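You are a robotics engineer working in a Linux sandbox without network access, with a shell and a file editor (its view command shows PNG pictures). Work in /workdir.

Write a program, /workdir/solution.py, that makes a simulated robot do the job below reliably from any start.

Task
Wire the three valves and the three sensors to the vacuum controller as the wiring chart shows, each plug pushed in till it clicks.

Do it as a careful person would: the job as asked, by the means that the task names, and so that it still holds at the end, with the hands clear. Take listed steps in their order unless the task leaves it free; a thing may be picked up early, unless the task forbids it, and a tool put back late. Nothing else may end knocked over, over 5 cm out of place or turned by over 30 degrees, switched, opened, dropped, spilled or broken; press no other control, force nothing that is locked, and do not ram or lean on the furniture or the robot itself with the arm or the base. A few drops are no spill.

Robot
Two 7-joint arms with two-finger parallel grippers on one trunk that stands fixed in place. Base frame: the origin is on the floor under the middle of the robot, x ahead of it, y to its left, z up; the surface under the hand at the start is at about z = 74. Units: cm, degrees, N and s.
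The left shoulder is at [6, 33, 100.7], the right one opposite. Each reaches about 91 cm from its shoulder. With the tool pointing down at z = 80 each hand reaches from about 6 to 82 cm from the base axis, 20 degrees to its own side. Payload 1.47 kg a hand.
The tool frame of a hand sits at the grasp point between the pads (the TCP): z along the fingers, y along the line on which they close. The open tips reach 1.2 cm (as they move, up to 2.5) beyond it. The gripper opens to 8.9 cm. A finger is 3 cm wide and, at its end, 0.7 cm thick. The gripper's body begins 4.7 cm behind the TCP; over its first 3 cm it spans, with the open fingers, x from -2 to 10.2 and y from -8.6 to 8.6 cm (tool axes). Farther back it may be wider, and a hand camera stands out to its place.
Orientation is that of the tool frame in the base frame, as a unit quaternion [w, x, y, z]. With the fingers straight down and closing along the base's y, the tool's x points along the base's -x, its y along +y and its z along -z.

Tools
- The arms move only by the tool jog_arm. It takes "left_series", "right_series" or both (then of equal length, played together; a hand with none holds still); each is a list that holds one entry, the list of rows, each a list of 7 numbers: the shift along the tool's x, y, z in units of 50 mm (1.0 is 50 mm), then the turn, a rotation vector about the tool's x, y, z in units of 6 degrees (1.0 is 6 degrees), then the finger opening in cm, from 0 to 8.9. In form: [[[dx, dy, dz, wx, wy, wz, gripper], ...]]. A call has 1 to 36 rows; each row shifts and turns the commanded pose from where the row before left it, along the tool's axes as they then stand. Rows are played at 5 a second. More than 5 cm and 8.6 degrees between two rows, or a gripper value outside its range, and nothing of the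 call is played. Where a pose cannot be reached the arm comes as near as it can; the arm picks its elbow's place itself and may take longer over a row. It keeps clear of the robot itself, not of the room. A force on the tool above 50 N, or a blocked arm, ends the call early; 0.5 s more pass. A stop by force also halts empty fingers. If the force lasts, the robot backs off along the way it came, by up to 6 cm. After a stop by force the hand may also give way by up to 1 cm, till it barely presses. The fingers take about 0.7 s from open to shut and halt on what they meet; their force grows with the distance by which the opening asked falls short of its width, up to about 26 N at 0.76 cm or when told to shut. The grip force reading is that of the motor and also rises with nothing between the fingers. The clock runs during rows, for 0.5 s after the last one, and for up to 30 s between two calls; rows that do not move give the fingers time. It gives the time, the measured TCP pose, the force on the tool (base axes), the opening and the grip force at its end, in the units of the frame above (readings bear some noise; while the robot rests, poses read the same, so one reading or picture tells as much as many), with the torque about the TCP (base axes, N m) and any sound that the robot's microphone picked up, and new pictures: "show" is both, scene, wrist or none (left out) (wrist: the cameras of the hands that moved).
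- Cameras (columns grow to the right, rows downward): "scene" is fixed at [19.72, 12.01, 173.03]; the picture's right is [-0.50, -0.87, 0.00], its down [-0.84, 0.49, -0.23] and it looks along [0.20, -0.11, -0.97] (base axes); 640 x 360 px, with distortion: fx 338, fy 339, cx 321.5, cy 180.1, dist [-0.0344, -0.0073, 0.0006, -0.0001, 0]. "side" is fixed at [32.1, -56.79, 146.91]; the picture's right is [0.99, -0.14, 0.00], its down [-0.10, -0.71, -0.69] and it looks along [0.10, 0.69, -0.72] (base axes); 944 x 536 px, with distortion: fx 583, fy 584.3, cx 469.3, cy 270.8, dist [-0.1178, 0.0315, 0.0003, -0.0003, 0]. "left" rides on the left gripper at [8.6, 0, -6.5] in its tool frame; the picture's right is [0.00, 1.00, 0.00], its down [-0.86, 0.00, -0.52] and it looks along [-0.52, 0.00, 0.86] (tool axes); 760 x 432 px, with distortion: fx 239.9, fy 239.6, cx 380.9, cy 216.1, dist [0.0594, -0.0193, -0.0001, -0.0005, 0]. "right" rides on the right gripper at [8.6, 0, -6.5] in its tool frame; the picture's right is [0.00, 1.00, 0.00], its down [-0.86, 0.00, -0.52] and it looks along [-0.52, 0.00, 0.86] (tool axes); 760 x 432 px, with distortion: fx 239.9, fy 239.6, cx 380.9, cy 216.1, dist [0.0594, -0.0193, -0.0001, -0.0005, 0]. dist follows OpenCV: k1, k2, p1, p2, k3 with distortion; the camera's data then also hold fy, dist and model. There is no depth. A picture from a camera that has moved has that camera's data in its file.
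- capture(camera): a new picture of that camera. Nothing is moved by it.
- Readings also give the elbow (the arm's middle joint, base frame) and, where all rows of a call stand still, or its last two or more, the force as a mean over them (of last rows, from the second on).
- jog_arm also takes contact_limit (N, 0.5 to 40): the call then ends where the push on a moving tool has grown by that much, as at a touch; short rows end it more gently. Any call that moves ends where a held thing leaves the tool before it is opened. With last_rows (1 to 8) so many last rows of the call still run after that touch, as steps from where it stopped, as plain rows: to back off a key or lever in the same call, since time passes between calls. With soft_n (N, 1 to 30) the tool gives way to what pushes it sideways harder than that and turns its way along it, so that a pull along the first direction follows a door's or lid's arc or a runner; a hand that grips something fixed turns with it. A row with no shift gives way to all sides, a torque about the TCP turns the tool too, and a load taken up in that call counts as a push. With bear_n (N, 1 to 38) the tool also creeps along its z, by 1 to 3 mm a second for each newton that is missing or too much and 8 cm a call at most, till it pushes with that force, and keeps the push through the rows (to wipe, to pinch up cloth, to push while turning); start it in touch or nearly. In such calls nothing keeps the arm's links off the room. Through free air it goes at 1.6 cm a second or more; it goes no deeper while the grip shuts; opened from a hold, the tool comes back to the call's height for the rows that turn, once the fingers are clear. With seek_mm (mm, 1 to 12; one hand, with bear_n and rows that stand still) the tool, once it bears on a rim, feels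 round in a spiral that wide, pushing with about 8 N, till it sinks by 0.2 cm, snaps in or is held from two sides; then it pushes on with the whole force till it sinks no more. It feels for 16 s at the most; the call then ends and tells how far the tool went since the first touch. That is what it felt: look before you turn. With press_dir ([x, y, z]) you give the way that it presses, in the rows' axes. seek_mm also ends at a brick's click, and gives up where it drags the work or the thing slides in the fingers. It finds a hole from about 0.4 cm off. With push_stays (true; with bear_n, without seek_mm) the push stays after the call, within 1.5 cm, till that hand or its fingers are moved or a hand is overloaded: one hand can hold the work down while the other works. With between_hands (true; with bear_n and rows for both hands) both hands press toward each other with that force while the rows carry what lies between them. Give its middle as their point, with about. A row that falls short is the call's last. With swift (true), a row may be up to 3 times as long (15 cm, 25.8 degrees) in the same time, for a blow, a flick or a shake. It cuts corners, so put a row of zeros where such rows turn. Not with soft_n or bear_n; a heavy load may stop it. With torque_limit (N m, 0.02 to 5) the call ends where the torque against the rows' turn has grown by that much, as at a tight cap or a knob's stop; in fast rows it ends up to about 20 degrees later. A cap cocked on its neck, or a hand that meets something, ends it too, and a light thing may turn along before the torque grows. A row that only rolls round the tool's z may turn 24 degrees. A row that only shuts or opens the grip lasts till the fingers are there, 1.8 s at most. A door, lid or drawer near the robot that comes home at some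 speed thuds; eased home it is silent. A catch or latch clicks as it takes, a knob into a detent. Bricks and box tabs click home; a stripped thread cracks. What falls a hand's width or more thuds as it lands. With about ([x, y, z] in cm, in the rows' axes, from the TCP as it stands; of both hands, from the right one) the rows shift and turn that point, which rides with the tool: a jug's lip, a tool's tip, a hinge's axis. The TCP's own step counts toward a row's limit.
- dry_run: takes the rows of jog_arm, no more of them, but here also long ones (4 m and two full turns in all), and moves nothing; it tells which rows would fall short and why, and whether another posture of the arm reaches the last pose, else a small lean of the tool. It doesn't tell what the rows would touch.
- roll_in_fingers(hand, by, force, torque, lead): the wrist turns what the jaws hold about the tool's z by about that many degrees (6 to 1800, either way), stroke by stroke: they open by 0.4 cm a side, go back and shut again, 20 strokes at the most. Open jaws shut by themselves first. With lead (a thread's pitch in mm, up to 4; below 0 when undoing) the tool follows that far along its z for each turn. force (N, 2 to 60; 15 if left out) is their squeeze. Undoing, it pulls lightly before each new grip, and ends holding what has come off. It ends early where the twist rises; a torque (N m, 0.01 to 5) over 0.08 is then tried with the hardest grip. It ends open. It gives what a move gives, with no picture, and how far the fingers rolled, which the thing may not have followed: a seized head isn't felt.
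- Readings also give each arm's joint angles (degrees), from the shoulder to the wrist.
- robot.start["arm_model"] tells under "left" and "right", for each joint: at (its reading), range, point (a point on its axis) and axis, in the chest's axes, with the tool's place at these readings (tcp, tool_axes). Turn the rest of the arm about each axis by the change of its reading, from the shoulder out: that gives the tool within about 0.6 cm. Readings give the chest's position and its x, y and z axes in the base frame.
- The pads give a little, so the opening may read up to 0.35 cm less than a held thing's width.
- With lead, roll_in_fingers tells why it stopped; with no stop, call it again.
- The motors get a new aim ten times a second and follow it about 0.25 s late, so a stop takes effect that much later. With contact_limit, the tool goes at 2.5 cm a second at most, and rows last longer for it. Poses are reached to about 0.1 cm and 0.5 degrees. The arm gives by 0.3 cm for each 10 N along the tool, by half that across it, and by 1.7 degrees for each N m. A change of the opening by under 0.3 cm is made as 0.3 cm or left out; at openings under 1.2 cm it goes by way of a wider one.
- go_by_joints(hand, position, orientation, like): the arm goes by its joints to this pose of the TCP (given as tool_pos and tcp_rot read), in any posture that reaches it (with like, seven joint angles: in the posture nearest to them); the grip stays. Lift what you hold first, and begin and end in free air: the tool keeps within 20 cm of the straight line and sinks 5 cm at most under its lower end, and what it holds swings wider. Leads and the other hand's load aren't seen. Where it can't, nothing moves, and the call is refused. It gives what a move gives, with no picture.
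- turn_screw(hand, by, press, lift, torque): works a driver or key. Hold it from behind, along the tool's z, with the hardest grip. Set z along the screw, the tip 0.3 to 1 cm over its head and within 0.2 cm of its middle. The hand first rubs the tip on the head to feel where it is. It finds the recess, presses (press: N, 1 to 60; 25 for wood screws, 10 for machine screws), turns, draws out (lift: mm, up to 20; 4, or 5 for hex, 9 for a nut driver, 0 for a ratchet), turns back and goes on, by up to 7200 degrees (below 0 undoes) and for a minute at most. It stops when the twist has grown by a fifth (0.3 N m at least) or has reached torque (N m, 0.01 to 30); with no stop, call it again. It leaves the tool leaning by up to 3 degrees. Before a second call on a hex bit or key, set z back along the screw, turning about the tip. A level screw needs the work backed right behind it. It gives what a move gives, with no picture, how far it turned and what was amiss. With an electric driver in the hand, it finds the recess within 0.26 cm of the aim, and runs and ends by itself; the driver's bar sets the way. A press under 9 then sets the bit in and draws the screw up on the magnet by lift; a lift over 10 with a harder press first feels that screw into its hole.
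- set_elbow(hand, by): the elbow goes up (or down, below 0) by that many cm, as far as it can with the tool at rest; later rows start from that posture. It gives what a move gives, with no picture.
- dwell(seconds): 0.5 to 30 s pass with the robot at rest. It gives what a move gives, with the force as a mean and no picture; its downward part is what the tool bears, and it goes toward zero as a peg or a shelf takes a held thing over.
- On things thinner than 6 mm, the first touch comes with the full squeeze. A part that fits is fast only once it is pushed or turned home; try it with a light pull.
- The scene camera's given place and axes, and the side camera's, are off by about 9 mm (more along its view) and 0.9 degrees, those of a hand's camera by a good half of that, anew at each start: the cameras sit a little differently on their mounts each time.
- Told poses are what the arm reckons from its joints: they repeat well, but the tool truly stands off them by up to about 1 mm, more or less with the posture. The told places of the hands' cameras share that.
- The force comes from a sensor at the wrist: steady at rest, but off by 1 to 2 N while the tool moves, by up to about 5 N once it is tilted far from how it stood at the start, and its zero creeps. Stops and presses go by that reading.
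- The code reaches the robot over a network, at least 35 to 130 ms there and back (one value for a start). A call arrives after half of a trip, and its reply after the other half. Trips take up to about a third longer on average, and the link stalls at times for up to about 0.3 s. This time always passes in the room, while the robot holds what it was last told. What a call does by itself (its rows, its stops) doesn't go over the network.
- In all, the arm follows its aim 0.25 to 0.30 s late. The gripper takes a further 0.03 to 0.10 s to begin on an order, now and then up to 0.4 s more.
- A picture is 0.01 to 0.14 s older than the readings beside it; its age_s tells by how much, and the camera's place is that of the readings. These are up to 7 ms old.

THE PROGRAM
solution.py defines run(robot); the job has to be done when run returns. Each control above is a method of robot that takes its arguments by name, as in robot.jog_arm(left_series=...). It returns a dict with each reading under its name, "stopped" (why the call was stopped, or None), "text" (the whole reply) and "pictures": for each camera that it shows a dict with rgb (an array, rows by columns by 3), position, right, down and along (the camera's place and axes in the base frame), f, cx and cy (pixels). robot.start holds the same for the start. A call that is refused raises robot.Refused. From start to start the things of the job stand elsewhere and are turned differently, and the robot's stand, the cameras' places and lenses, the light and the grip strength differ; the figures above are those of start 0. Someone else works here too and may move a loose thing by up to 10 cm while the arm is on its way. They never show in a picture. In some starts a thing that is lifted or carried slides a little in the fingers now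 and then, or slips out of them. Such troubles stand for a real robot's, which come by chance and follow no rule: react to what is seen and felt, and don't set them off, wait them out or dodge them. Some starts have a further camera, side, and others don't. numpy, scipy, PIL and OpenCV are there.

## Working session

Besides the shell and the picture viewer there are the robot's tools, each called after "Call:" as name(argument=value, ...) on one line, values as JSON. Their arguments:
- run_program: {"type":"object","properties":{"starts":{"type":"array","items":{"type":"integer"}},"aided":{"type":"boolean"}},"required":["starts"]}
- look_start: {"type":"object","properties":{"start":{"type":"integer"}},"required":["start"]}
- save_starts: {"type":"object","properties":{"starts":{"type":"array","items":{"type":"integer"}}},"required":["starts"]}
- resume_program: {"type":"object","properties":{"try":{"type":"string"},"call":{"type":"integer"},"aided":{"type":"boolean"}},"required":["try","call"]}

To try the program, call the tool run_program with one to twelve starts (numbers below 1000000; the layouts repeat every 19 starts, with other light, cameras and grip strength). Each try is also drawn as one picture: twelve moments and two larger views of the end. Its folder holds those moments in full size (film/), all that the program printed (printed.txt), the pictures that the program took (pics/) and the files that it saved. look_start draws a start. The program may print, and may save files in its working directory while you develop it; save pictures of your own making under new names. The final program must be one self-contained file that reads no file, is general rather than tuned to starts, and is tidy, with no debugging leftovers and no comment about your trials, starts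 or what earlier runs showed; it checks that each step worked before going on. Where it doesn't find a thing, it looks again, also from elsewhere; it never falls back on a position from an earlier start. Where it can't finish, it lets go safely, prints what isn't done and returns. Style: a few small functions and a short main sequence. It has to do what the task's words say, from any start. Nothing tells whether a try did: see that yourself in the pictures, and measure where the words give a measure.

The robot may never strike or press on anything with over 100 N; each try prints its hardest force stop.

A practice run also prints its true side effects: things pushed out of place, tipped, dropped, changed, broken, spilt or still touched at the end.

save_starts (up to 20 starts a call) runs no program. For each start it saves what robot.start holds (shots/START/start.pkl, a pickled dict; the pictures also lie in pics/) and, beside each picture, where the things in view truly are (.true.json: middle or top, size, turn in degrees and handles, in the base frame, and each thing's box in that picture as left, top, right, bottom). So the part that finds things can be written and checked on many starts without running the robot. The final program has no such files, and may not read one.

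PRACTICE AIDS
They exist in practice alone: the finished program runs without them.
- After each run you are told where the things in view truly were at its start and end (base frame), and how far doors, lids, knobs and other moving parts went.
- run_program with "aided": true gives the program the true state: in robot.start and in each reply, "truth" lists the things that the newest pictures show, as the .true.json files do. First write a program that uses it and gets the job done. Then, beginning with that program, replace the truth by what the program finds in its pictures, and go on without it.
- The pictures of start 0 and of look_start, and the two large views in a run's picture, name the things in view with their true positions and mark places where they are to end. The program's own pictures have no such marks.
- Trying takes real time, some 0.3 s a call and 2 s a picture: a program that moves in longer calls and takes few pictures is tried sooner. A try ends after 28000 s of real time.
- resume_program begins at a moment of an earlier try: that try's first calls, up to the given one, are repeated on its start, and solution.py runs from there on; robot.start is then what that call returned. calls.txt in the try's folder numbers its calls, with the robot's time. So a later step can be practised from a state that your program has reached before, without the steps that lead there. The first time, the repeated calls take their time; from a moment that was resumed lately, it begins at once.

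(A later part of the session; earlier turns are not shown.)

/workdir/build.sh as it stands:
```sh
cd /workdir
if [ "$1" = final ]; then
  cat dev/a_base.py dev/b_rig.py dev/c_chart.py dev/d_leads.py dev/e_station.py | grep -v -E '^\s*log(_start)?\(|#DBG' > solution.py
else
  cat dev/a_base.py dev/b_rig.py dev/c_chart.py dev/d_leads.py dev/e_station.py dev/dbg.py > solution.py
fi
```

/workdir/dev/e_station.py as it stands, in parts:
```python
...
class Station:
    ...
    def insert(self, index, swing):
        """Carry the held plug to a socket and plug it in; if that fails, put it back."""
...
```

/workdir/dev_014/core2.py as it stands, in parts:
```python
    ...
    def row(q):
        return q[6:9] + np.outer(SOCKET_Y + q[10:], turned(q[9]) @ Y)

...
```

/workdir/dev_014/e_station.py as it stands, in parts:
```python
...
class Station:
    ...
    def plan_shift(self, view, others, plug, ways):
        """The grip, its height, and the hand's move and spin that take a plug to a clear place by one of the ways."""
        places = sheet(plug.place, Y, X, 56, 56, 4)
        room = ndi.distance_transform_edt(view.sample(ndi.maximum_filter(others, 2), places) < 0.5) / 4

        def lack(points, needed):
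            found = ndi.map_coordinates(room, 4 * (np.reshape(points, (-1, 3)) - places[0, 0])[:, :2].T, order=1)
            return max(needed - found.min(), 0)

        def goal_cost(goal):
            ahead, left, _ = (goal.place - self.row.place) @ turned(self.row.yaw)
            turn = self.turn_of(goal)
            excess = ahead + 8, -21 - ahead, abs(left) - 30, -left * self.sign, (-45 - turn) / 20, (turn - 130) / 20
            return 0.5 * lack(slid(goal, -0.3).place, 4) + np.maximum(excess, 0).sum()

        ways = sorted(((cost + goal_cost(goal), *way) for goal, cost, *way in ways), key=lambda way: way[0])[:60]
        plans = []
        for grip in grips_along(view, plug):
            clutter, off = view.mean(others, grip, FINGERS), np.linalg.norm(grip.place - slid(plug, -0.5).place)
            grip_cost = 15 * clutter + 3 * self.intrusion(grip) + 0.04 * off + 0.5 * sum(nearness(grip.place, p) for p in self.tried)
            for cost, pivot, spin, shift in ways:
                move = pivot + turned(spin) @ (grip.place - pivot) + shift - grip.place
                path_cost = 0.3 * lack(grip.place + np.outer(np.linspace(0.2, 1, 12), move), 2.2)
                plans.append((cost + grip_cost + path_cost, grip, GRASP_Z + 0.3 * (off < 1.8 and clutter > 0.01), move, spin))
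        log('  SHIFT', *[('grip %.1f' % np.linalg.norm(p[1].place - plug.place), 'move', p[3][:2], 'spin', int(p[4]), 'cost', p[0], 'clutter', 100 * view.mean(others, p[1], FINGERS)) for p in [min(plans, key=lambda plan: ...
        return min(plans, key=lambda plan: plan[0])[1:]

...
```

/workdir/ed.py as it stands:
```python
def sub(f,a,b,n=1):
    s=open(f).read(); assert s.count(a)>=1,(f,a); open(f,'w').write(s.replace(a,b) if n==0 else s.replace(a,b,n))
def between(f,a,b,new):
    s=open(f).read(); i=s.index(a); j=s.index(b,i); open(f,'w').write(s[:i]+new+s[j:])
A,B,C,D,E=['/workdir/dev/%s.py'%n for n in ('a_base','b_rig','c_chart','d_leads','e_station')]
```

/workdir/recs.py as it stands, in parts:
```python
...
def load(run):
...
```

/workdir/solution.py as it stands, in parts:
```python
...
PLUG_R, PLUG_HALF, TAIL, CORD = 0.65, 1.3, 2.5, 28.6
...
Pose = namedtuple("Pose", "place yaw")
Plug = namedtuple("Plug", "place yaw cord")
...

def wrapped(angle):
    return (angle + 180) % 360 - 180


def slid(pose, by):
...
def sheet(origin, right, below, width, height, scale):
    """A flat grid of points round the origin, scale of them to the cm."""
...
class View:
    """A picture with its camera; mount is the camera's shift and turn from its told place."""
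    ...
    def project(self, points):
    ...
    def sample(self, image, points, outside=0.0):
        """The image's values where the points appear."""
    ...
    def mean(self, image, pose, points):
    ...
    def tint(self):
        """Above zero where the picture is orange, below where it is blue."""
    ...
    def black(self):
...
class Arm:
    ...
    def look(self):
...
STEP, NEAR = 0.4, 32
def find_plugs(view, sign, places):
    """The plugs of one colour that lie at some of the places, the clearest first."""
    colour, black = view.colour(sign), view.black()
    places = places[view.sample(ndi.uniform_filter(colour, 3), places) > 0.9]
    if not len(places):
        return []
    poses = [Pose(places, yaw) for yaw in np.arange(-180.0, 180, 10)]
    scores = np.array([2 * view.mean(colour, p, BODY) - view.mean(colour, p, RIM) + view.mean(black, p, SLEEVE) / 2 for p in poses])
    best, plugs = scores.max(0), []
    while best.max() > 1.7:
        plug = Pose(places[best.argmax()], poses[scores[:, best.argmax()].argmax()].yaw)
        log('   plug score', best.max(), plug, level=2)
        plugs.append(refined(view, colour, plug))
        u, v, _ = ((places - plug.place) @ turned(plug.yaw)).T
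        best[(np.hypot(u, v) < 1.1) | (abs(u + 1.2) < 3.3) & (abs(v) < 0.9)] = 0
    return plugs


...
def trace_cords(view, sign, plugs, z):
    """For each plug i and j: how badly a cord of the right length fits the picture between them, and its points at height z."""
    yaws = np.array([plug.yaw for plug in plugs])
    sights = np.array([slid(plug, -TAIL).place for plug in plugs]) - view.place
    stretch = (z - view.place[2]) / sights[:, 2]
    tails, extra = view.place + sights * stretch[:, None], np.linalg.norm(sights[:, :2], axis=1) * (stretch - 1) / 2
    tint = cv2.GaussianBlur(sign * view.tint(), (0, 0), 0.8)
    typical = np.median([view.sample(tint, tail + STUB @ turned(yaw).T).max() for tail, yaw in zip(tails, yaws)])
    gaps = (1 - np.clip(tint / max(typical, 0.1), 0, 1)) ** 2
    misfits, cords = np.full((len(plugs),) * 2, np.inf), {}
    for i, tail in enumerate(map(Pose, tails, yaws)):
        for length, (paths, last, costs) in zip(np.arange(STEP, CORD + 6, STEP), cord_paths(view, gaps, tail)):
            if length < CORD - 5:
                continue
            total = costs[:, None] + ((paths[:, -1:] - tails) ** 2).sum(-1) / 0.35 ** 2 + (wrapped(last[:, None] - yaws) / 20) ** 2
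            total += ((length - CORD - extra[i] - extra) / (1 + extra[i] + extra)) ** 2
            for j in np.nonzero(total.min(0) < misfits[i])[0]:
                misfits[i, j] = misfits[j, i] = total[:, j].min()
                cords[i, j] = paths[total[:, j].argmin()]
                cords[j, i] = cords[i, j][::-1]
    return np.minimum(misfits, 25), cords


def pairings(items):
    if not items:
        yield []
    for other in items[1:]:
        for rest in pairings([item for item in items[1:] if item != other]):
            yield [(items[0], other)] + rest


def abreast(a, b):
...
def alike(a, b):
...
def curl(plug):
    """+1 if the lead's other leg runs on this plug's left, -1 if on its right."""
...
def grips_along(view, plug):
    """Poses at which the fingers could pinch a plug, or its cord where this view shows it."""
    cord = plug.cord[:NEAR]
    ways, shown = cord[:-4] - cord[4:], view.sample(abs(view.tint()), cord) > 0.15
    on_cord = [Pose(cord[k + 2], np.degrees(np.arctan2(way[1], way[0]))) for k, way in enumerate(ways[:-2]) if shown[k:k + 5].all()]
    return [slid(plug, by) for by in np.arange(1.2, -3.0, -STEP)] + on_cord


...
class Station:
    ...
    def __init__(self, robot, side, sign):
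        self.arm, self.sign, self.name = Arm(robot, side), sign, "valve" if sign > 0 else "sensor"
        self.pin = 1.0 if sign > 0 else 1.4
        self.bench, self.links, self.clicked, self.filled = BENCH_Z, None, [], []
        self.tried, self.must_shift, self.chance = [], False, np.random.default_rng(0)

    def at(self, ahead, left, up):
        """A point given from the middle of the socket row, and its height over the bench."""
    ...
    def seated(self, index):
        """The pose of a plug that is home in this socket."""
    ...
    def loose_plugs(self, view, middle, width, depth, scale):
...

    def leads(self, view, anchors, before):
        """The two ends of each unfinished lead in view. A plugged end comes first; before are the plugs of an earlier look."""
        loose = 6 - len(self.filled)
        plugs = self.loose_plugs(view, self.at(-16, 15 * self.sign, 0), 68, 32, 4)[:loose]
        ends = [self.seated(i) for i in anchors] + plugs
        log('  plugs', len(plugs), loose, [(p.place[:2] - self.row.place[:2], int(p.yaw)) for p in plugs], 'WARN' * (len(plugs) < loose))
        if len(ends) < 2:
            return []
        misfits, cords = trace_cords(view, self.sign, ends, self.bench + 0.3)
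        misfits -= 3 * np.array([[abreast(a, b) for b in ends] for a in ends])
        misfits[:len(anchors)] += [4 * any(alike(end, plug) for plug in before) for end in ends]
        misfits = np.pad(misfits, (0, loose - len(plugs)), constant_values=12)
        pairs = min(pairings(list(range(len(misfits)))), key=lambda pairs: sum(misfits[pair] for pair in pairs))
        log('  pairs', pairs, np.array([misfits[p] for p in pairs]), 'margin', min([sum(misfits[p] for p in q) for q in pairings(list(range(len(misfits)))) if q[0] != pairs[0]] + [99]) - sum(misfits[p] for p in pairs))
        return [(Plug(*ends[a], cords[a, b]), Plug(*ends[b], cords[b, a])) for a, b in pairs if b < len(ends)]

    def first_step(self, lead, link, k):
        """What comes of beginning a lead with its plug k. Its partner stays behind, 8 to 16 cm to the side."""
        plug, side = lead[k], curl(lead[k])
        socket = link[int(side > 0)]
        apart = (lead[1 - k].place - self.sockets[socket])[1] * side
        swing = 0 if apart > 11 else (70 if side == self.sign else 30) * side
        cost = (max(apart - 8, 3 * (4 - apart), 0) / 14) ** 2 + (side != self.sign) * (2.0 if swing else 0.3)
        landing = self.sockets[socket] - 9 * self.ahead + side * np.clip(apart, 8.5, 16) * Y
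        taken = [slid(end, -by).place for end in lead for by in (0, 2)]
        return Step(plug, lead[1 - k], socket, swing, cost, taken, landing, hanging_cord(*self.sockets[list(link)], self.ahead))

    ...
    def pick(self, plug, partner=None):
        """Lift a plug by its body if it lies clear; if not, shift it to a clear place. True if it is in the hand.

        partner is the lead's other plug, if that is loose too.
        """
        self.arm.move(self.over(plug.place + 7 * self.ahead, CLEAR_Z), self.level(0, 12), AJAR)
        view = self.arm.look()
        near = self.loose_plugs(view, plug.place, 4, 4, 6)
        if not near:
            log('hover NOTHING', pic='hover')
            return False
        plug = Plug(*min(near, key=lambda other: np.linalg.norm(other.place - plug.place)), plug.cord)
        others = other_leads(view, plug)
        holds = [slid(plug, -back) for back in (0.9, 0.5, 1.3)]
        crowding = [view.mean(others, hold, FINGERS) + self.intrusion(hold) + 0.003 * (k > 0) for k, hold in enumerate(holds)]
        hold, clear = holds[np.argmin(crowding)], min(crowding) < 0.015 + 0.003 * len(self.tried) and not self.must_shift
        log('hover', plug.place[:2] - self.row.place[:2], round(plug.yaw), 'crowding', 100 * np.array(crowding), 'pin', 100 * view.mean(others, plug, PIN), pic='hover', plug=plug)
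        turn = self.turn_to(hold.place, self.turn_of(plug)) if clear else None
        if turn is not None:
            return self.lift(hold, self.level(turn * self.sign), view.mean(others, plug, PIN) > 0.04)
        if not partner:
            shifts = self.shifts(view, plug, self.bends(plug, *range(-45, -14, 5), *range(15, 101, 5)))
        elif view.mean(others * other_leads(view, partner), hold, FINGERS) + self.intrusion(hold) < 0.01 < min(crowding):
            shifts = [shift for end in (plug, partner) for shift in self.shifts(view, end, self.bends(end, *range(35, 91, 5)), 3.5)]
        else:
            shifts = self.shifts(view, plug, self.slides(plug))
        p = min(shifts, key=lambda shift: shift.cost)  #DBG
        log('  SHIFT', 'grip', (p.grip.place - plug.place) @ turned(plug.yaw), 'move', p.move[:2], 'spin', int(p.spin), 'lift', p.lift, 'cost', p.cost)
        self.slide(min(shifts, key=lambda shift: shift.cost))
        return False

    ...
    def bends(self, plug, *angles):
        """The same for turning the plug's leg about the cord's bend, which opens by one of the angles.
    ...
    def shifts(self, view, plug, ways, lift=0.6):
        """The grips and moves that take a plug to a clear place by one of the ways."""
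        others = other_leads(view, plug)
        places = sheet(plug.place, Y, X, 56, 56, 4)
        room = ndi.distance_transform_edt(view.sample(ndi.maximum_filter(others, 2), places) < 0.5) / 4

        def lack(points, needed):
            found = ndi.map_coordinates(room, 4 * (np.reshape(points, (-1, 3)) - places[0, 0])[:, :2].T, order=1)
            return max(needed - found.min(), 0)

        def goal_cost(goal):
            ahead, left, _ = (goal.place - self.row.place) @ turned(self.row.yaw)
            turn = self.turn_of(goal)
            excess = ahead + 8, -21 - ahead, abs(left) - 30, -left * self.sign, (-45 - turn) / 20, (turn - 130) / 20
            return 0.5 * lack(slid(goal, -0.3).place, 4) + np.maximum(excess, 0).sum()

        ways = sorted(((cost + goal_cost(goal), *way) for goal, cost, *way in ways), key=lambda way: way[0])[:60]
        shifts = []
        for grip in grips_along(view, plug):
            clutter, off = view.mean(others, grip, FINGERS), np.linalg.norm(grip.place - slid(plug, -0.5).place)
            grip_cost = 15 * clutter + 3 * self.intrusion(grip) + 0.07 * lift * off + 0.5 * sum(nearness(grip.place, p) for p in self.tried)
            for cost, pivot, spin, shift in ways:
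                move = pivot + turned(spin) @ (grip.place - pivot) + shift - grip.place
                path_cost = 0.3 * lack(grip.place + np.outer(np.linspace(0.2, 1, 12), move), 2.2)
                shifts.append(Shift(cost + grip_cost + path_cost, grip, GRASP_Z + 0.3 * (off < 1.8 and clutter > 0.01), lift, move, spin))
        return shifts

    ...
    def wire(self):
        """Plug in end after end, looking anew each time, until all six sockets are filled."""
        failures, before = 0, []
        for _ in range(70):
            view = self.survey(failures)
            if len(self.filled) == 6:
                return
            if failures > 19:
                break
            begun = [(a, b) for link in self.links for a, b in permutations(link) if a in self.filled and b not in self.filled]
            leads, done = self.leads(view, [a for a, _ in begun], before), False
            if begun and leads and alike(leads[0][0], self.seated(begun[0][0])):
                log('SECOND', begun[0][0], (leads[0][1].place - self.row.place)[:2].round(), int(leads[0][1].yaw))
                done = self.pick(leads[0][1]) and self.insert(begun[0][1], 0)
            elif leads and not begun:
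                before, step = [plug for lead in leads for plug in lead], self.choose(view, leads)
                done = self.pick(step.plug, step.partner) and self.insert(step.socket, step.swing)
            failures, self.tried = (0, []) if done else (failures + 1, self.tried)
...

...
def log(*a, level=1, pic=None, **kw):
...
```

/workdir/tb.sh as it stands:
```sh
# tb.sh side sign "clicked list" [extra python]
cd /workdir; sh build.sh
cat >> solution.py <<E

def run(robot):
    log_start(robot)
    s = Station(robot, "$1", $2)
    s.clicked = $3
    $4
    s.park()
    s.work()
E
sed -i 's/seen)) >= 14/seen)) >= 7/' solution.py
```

View /workdir/v/z.png

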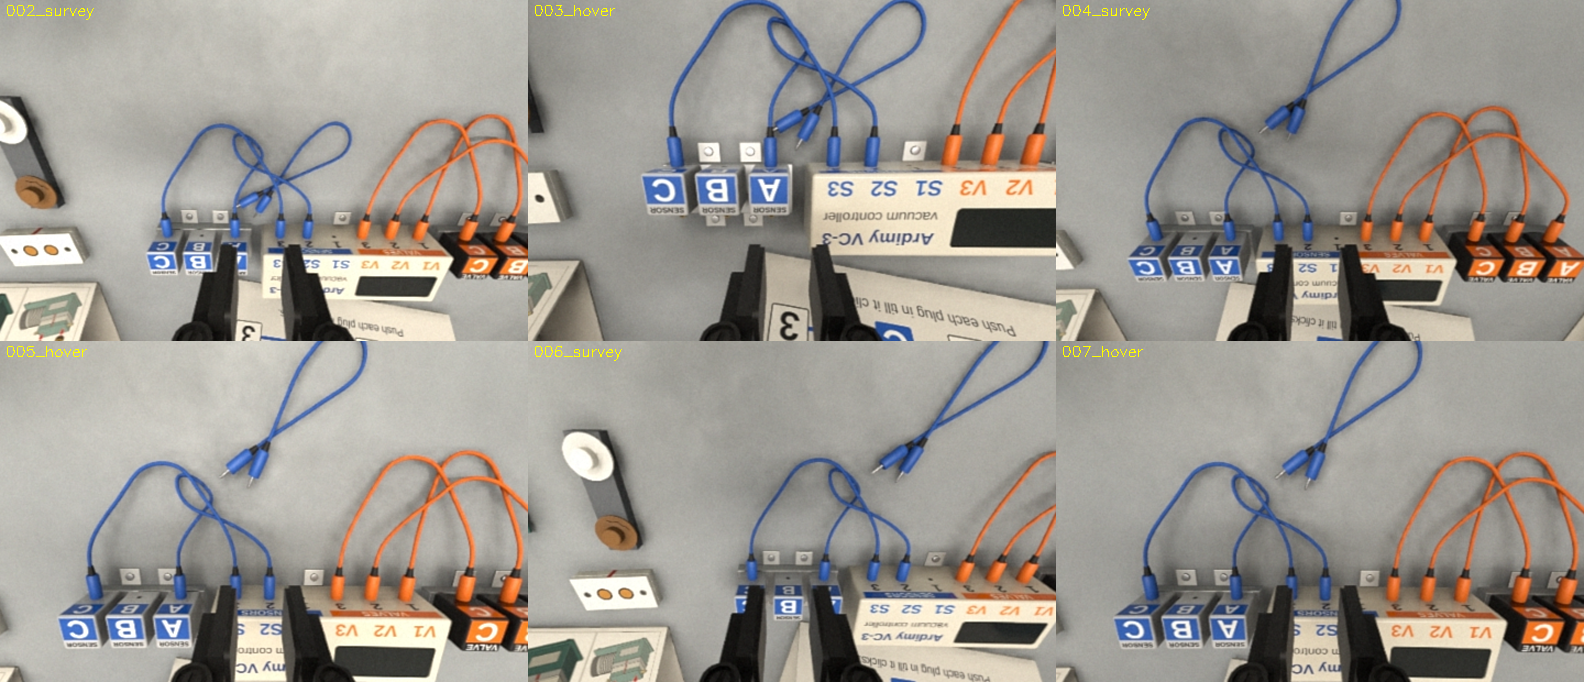

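```bash
cd /workdir && python3 recs.py 019_start11 1 8 crop=320,90,420,170 9 && cp v/z.png v/z1.png && python3 recs.py 019_start11 1 4 crop=390,90,590,250 10 && python3 -c "
import cv2,numpy as np
cv2.imwrite('v/z.png',np.hstack([cv2.imread('v/z1.png'),cv2.imread('v/z.png')]))"; python3 - <<'E'
import sys; sys.path.insert(0,'/workdir')
from recs import load
for r in load('019_start11')[7:11]:
    print(r['name'],[(t['name'],t['centre'],t['yaw'],t['tilt']) for t in r['truth'] if 'blue plug' in t['name'] and t['centre'][2]<76])
E
```

```text
008_survey [('blue plug', [34.2, -5.9, 74.7], -112.0, 89), ('blue plug', [33.9, -8.1, 74.8], -145.0, 97)]
009_hover [('blue plug', [34.2, -5.9, 74.7], -112.0, 89), ('blue plug', [33.9, -8.1, 74.8], -145.0, 97)]
010_survey [('blue plug', [38.7, 5.6, 74.7], -65.0, 90), ('blue plug', [39.5, 2.6, 74.8], -99.0, 96)]
011_survey [('blue plug', [38.7, 5.6, 74.7], -65.0, 90), ('blue plug', [39.5, 2.6, 74.8], -99.0, 96)]
```

View /workdir/v/z.png

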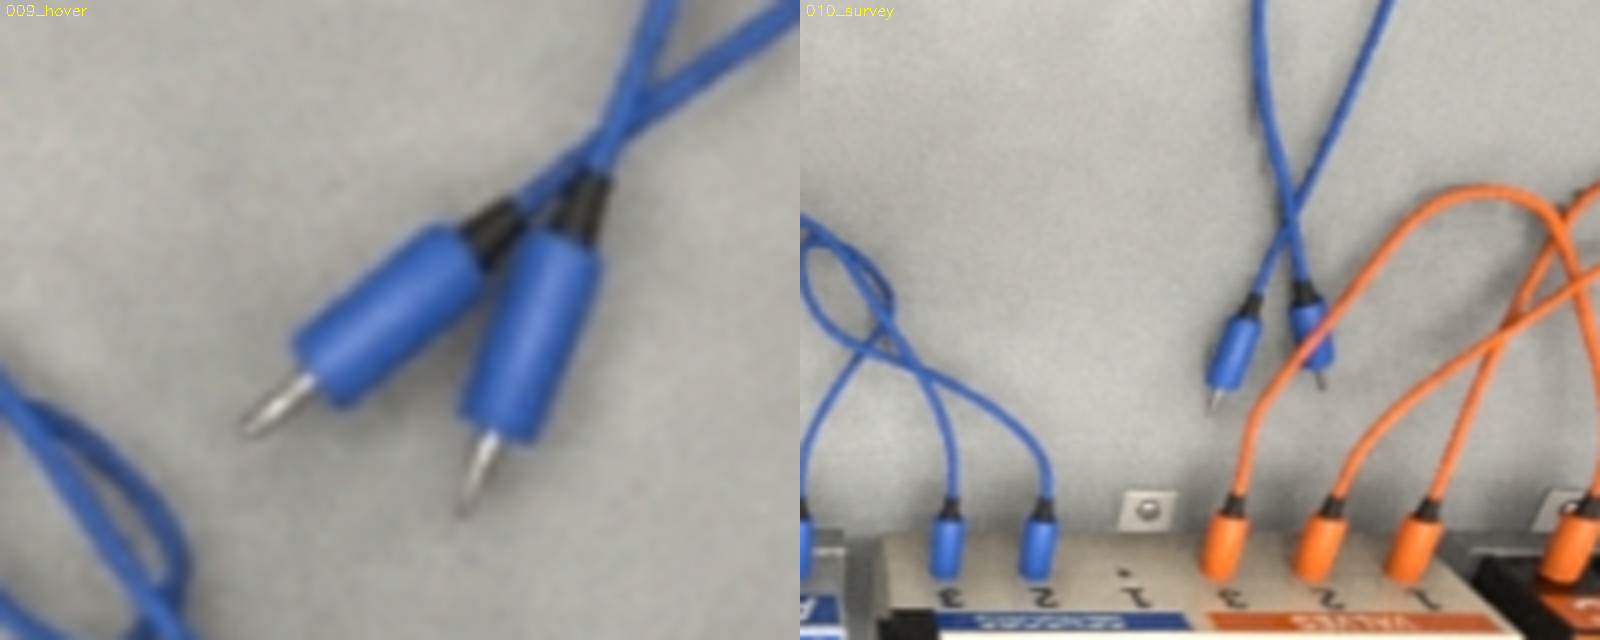

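```bash
cd /workdir && grep -v "^#" runs/014_start11/log.txt | awk '$1>196 && $1<300' | grep -E "survey|plugs|pairs|PLAN|SECOND|SHIFT|INSERT" | sed 's/TRUE.*//' | cut -c1-200; grep -h margin runs/01[34]_start*/log.txt | sed 's/.*margin //' | sort -n | head -12 | tr '\n' ' '; python3 recs.py 014_start11 3 1.6 crop=220,40,550,300 24 27 29
```

```text
  201 [022_survey] survey 0 () [] 
  201   plugs 6 6 (([-8.58 -9.24] -1) ([ -7.09 -31.13] 11) ([-13.14 -16.9 ] -3) ([ -7.93 -26.63] 9) ([-8.67 -6.15] 31) ([-12.63 -12.34] -4)) 
  201   pairs ((0 4) (1 3) (2 5)) [ 3.8   0.24 22.  ] margin 21.90
  201 PLAN ((7 -70 [-13. -17.] -14) (6 -70 [-9. -9.] -10) (8 0 [ -8. -27.] -26)) 4.43
  226 INSERT 7 True time 385.70
  228 [025_survey] survey 0 (7) [0.95] 
  228   plugs 5 5 (([ -7.93 -26.63] 10) ([ -7.08 -31.15] 10) ([-7.66 -9.5 ] -63) ([-4.63 -6.17] -15) ([ -9.67 -10.09] -58)) 
  228   pairs ((0 5) (1 2) (3 4)) [ 4.19 -0.07  3.74] margin 0.52
  228 SECOND 7 [-10. -10.] -58
  230   SHIFT grip 9.6 move [ 1.19 -2.63] spin -45 cost 1.64 clutter 1.76
  242 [027_survey] survey 1 (7) [0.95] 
  242   plugs 5 5 (([ -7.94 -26.58] 10) ([ -7.07 -31.09] 9) ([ -4.64 -10.89] -29) ([ -6.13 -12.7 ] -67) ([ -8.46 -10.57] -51)) 
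  242   pairs ((0 5) (1 2) (3 4)) [4.91 0.14 4.16] margin 9.74
  242 SECOND 7 [ -8. -11.] -51
  244   SHIFT grip 10.9 move [ 0.9  -0.55] spin -53 cost 1.72 clutter 1.30
  256 [029_survey] survey 2 (7) [0.97] 
  256   plugs 5 5 (([ -7.06 -31.12] 10) ([ -7.96 -26.62] 10) ([ -7.41 -12.48] -50) ([ -3.42 -12.17] -27) ([ -4.16 -13.94] -51)) 
  256   pairs ((0 3) (1 2) (4 5)) [5.42 0.35 4.14] margin 5.13
  256 SECOND 7 [ -7. -12.] -50
  258   SHIFT grip 0.0 move [-7.65 -5.33] spin -46 cost 1.07 clutter 2.44
  270 [031_survey] survey 3 (7) [0.97] 
  270   plugs 5 5 (([ -7.13 -31.13] 9) ([ -7.96 -26.63] 10) ([ -7.49 -12.63] -52) ([ -4.05 -14.02] -54) ([ -3.35 -12.13] -27)) 
  270   pairs ((0 3) (1 2) (4 5)) [ 5.63 -0.07  4.09] margin 3.76
  270 SECOND 7 [ -7. -13.] -52
  295 INSERT 9 True time 529.00
  297 [034_survey] survey 0 (7 9) [0.96 0.97] 
  297   plugs 4 4 (([ -7.12 -31.09] 9) ([ -8.02 -26.6 ] 11) ([ -3.59 -11.98] -27) ([ -4.29 -14.  ] -54)) 
  297   pairs ((0 1) (2 3)) [0.99 6.23] margin 42.78
  297 PLAN ((8 0 [ -8. -27.] -26) (6 -70 [ -4. -14.] -12)) 7.32
0.52 3.41 3.76 4.25 5.13 6.61 7.97 9.25 9.74 9.78 10.32 10.41 
```

View /workdir/v/z.png

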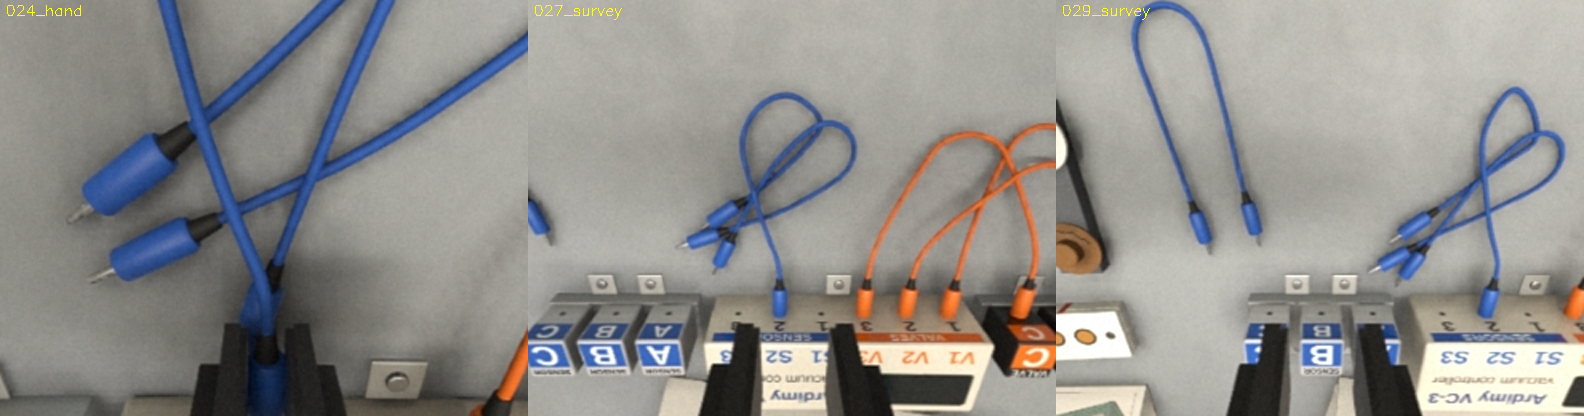

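```bash
cd /workdir && cat > /tmp/e.py <<'EOF'
from ed import *
sub(D, '''    colour, black = view.colour(sign), view.black()
''', '''    colour, black = view.colour(sign), view.black()
    crossing = ndi.maximum_filter(view.colour(-sign), 3)
    colour = np.maximum(colour, np.minimum(ndi.grey_closing(colour, 11), crossing))
''')
sub(D, '''    """For each plug i and j: how badly a cord of the right length fits the picture between them, and its points at height z."""''',
 '''    """For each plug i and j: how badly a cord of the right length fits the picture between them, and its points at height z.

    With None for j, it is the likeliest cord from plug i to anywhere.
    """''')
sub(D, '''            if length < CORD - 5:
                continue
''', '''            if length < CORD:
                cords[i, None] = paths[0]
            if length < CORD - 5:
                continue
''')
sub(D, '''def pairings(items):''', '''def lead_of(plug, cord, partner=None):
    """A lead's two plugs; a partner that was not seen is taken to lie at the cord's far end."""
    way = cord[-1] - cord[-3]
    partner = partner or slid(Pose(cord[-1] + 0.35 * Z, yaw_of(way)), TAIL)
    return Plug(*plug, cord), Plug(*partner, cord[::-1])


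def pairings(items):''')
sub(D, "Pose(cord[k + 2], np.degrees(np.arctan2(way[1], way[0])))", "Pose(cord[k + 2], yaw_of(way))")
sub(A, "def wrapped(angle):", '''def yaw_of(way):
    return np.degrees(np.arctan2(way[1], way[0]))


def wrapped(angle):''')
between(E, "    def leads(self", "    def first_step(", '''    def leads(self, view, anchors, before):
        """The two ends of each unfinished lead in view, a plugged end first; before are the plugs of an earlier look.

        If it is unclear which plug belongs to that end, the next one is only shifted, to part the cords.
        """
        loose = 6 - len(self.filled)
        plugs = self.loose_plugs(view, self.at(-16, 15 * self.sign, 0), 68, 32, 4)[:loose]
        ends = [self.seated(i) for i in anchors] + plugs
        log('  plugs', len(plugs), loose, [(p.place[:2] - self.row.place[:2], int(p.yaw)) for p in plugs], 'WARN' * (len(plugs) < loose))
        if not ends:
            return []
        misfits, cords = trace_cords(view, self.sign, ends, self.bench + 0.3)
        misfits -= 3 * np.array([[abreast(a, b) for b in ends] for a in ends])
        misfits[:len(anchors)] += [4 * any(alike(end, plug) for plug in before) for end in ends]
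        misfits = np.pad(misfits, (0, loose - len(plugs)), constant_values=12)
        ranked = sorted((sum(misfits[pair] for pair in pairs), pairs) for pairs in pairings(list(range(len(misfits)))))
        least, pairs = ranked[0]
        unclear = any(total < least + 3 and other[0] != pairs[0] for total, other in ranked)
        self.must_shift |= bool(anchors) and (unclear or len(plugs) < loose) and len(self.tried) < 3 + 5 * unclear
        log('  pairs', pairs, np.array([misfits[p] for p in pairs]), 'margin', min([t for t, q in ranked if q[0] != pairs[0]] + [99]) - least)
        return [lead_of(ends[a], cords[a, b], ends[b]) if b < len(ends) else lead_of(ends[a], cords[a, None]) for a, b in pairs if a < len(ends)]

''')
sub(E, "self.must_shift |= bool(anchors) and (unclear or len(plugs) < loose) and len(self.tried) < 3 + 5 * unclear", "self.must_shift |= bool(anchors) and unclear and len(self.tried) < 8")
sub(E, '''        if not near:
            log('hover NOTHING', pic='hover')
            return False
        plug = Plug(*min(near, key=lambda other: np.linalg.norm(other.place - plug.place)), plug.cord)
''', '''        if near:
            plug = Plug(*min(near, key=lambda other: np.linalg.norm(other.place - plug.place)), plug.cord)
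        elif np.mean(self.sign * view.sample(view.tint(), plug.cord[:NEAR]) > 0.15) > 0.6:
            log('hover HIDDEN')
            self.must_shift = True
        else:
            log('hover NOTHING', pic='hover')
            return False
''')
sub(E, '''            shifts = [shift for end in (plug, partner) for shift in self.shifts(view, end, self.bends(end, *range(35, 91, 5)), 3.5)]
''', '''            self.leg = -self.leg
            plug = plug if curl(plug) == self.leg else partner
            shifts = self.shifts(view, plug, self.bends(plug, *range(35, 91, 5)), 5)
''')
sub(E, "0.07 * lift * off", "0.04 * off")
sub(E, "self.tried, self.must_shift, self.chance = [], False, np.random.default_rng(0)", "self.tried, self.must_shift, self.leg, self.chance = [], False, sign, np.random.default_rng(0)")
sub(E, "if begun and leads and alike(leads[0][0], self.seated(begun[0][0])):", "if begun:")
sub(E, "elif leads and not begun:", "elif leads:")
EOF
PYTHONPATH=. python3 /tmp/e.py && sh build.sh && cat > t_find.py <<'EOF'
# plug detection on all logged survey pictures, against the truth
import sys, glob, numpy as np
sys.path.insert(0,'/workdir')
from recs import load
import solution as S
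S.log=lambda *a,**k: None
from multiprocessing import Pool
def one(run):
    out=[]; n=0
    for r in load(run):
        if 'survey' not in r['name'] or not r['truth']: continue
        sign=1 if r['name'] and r['pos'][1]-FACE[run][1]>0 else -1
        v=S.View(r['pic'],r['mount']); fx,fy=FACE[run]
        P=S.sheet(np.array([fx-16,fy+15*sign,74.65]),-S.Y,-S.X,68,32,4); P=P[P[...,0]<fx-1.8]
        got=S.find_plugs(v,sign,P)
        T=[t for t in r['truth'] if t['name']==('orange' if sign>0 else 'blue')+' plug' and t['centre'][2]<76.5]
        miss=[t['centre'] for t in T if not any(np.linalg.norm(g.place-t['centre'])<0.6 for g in got)]
        false=[g.place.round(1) for g in got if not any(np.linalg.norm(g.place-t['centre'])<0.6 for t in T)] if sign>0 else []
        n+=len(T)
        if miss or false: out.append((run,r['name'],'miss',miss,'false',false))
    return n,out
runs=[d.split('/')[-1] for p in sys.argv[1:] for d in glob.glob('/workdir/runs/%s_start*'%p)]
FACE={}
for run in runs:
    l=[l for l in open('/workdir/runs/%s/log.txt'%run) if ' cal ' in l][0].split('[')[1].split(']')[0].split(); FACE[run]=float(l[6]),float(l[7])
with Pool(4) as p:
    R=p.map(one,runs)
print('plugs',sum(n for n,_ in R))
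for _,o in R:
    for x in o: print(*x)
EOF
time python3 t_find.py 013 014 019
```

```text
plugs 775
013_start11 013_survey miss [[44.2, 10.8, 74.7]] false [array([44.8, 11. , 74.6])]
014_start16 025_survey miss [[35.8, -5.4, 74.7]] false []
019_start11 010_survey miss [[38.7, 5.6, 74.7]] false []
019_start11 011_survey miss [[38.7, 5.6, 74.7]] false []
019_start11 012_survey miss [[38.7, 5.6, 74.7]] false []
019_start11 013_survey miss [[38.7, 5.6, 74.7]] false []
019_start11 016_survey miss [[38.7, 5.6, 74.7]] false []
019_start11 017_survey miss [[38.7, 5.6, 74.7]] false []
019_start11 018_survey miss [[38.7, 5.6, 74.7]] false []
019_start11 019_survey miss [[38.7, 5.6, 74.7]] false []
019_start11 020_survey miss [[38.7, 5.6, 74.7]] false []
019_start11 022_survey miss [[38.7, 5.6, 74.7]] false []
019_start11 023_survey miss [[38.7, 5.6, 74.7]] false []
019_start11 024_survey miss [[38.7, 5.6, 74.7]] false []
019_start11 025_survey miss [[38.7, 5.6, 74.7]] false []
real	0m43.071s
user	1m19.700s
sys	0m2.562s
```

```bash
cd /workdir && python3 - <<'E'
import sys, numpy as np, cv2
from scipy import ndimage as ndi
sys.path.insert(0,'/workdir')
from recs import load
import solution as S
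rows=[]
for run,k,P in (('019_start11',10,[38.7,5.6,74.7]),('019_start11',11,[38.7,5.6,74.7]),('014_start16',25,[35.8,-5.4,74.7])):
    r=load(run)[k-1]; v=S.View(r['pic'],r['mount']); u,w=v.project(np.array(P)).astype(int)
    c=v.colour(-1); cr=ndi.maximum_filter(v.colour(1),3); f=np.maximum(c,np.minimum(ndi.grey_closing(c,11),cr))
    ims=[r['pic']['rgb'][:,:,::-1]]+[np.dstack([(255*m).astype(np.uint8)]*3) for m in (c,cr,f)]
    rows.append(np.hstack([cv2.resize(np.ascontiguousarray(i[w-25:w+25,u-25:u+25]),None,fx=5,fy=5,interpolation=0) for i in ims]))
cv2.imwrite('v/z.png',np.vstack(rows))
E
```

```text
(no output)
```

View /workdir/v/z.png

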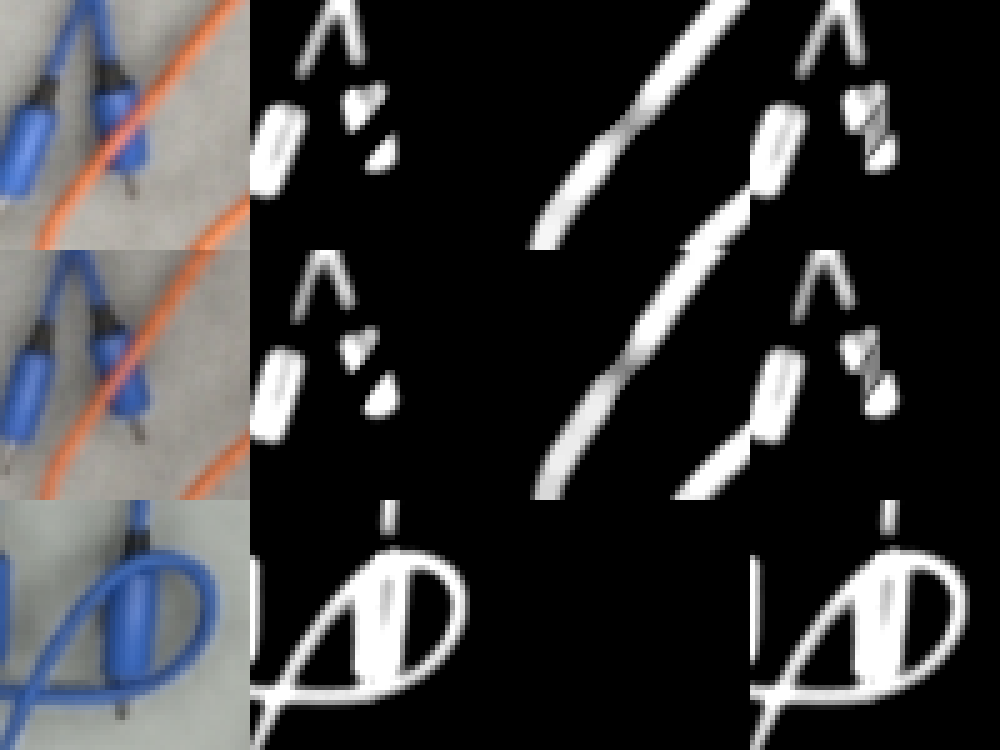

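```bash
cd /workdir && cat > /tmp/e.py <<'EOF'
from ed import *
sub(D, '''    colour, black = view.colour(sign), view.black()
    crossing = ndi.maximum_filter(view.colour(-sign), 3)
    colour = np.maximum(colour, np.minimum(ndi.grey_closing(colour, 11), crossing))
''', '''    colour, black = view.colour(sign), view.black()
    crossed = ndi.maximum_filter(view.colour(-sign), 5) > 0.2
    colour = np.where(crossed, ndi.grey_closing(colour, 11), colour)
''')
EOF
PYTHONPATH=. python3 /tmp/e.py && sh build.sh && python3 t_find.py 013 014 019; sh tb.sh right -1 "[7,8,9,11]"
```

```text
plugs 775
013_start11 013_survey miss [[44.2, 10.8, 74.7]] false [array([44.8, 11. , 74.6])]
014_start16 025_survey miss [[35.8, -5.4, 74.7]] false []
019_start11 010_survey miss [[38.7, 5.6, 74.7]] false []
019_start11 017_survey miss [[38.7, 5.6, 74.7]] false []
019_start11 023_survey miss [[38.7, 5.6, 74.7]] false []
```

Call:
resume_program(try="014_start11", call=351, aided=true)

```text
start 11: the program ran to its end; ended at 840 s after 109 calls; force stops 0; side effects: none; picture: runs/020_start11/film.png
truly, at the start (base frame, cm): orange lead middle [33.2, 1.1, 74.3]; orange plug middle [40.0, 7.8, 74.6], turned 122.0 degrees; orange plug middle [42.2, 3.7, 74.6], turned 122.0 degrees; orange lead middle [31.1, 12.8, 74.3]; orange plug middle [39.1, 18.0, 74.6], turned 109.0 degrees; orange plug middle [40.6, 13.7, 74.6], turned 109.0 degrees; orange lead middle [23.8, 23.9, 74.3]; orange plug middle [33.3, 24.5, 74.6], turned 80.0 degrees; orange plug middle [32.4, 20.0, 74.6], turned 80.0 degrees; blue lead middle [30.9, -9.1, 74.8]; blue plug middle [39.6, -5.0, 74.6], turned -58.0 degrees; blue plug middle [39.7, -8.2, 74.7], turned -94.0 degrees; blue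 lead middle [26.0, -12.5, 74.3]; blue plug middle [35.7, -11.2, 74.6], turned 84.0 degrees; blue plug middle [35.1, -15.8, 74.6], turned 84.0 degrees; blue lead middle [31.5, -29.6, 74.3]
truly, at the end (base frame, cm): orange lead middle [38.2, 9.9, 76.2]; orange plug middle [46.7, 16.8, 77.5], turned 91.0 degrees; orange plug middle [46.7, 2.9, 77.6], turned 90.0 degrees; orange lead middle [38.0, 15.9, 75.9]; orange plug middle [46.8, 21.5, 77.6], turned 90.0 degrees; orange plug middle [46.8, 10.5, 77.6], turned 90.0 degrees; orange lead middle [39.1, 16.5, 76.6]; orange plug middle [46.8, 26.2, 77.6], turned 90.0 degrees; orange plug middle [46.7, 6.8, 77.6], turned 89.0 degrees; blue lead middle [38.9, -10.3, 76.9]; blue plug middle [47.0, -19.5, 77.6], turned -90.0 degrees; blue plug middle [47.0, -0.9, 77.6], turned -90.0 degrees; blue lead middle [39.4, -11.3, 76.1]; blue plug middle [47.0, -14.8, 77.6], turned 90.0 degrees; blue plug middle [47.0, -4.7, 77.6], turned 90.0 degrees; blue lead middle [38.4, -16.3, 76.3]
```

```bash
cd /workdir && grep -v "^#" runs/020_start11/log.txt | grep -E "PLAN|SECOND|hover|SHIFT|shifted|TOUCH|BAD|INSERT|press|turn" | sed 's/TRUE.*//' | cut -c1-150; sh build.sh
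```

```text
   19 PLAN ((6 -70 [ -4. -14.] -12)) 11.29
   21 [003_hover] hover [ -4.32 -13.96] -59 crowding [177.22 190.18 144.49] pin 40.95 
   21   SHIFT grip [-10.28   0.72  -0.35] move [-11.43   4.29] spin 0 lift 0.60 cost 1.21
   29   shifted [-11.38   4.35  -0.03] 63.78 0 0.03 0.20 [ 0.   0.  -0.5]
   34 PLAN ((10 0 [-14.  -7.] -9)) 9.41
   36 [005_hover] hover [-14.38  -7.12] -23 crowding [12.9  14.37 10.94] pin 0.00 
   36   SHIFT grip [-7.71  0.27 -0.35] move [-4.38 -1.94] spin -43 lift 5 cost 0.46
   44   shifted [-4.33 -2.   -0.  ] 24.66 43 42.55 0.26 [ 0.3  0.1 -0.8]
   49 PLAN ((6 -70 [-19. -14.] -11)) 4.93
   51 [007_hover] hover [-18.54 -14.17] -80 crowding [3.8  1.12 8.68] pin 0.00 
   75   press True [ 0.17  0.04 -0.12] [-21.5  -0.7   0.6] peak 27.90
   78 INSERT 6 True time 783.00
   80 SECOND 6 [-17.  -9.] -74
   82 [010_hover] hover [-17.04  -9.1 ] -74 crowding [0.  0.3 0.3] pin 0.00 
  101   press True [-0.14  0.08  0.03] [-10.1   0.4  -1.5] peak 10.00
  104 INSERT 10 True time 832.80
```

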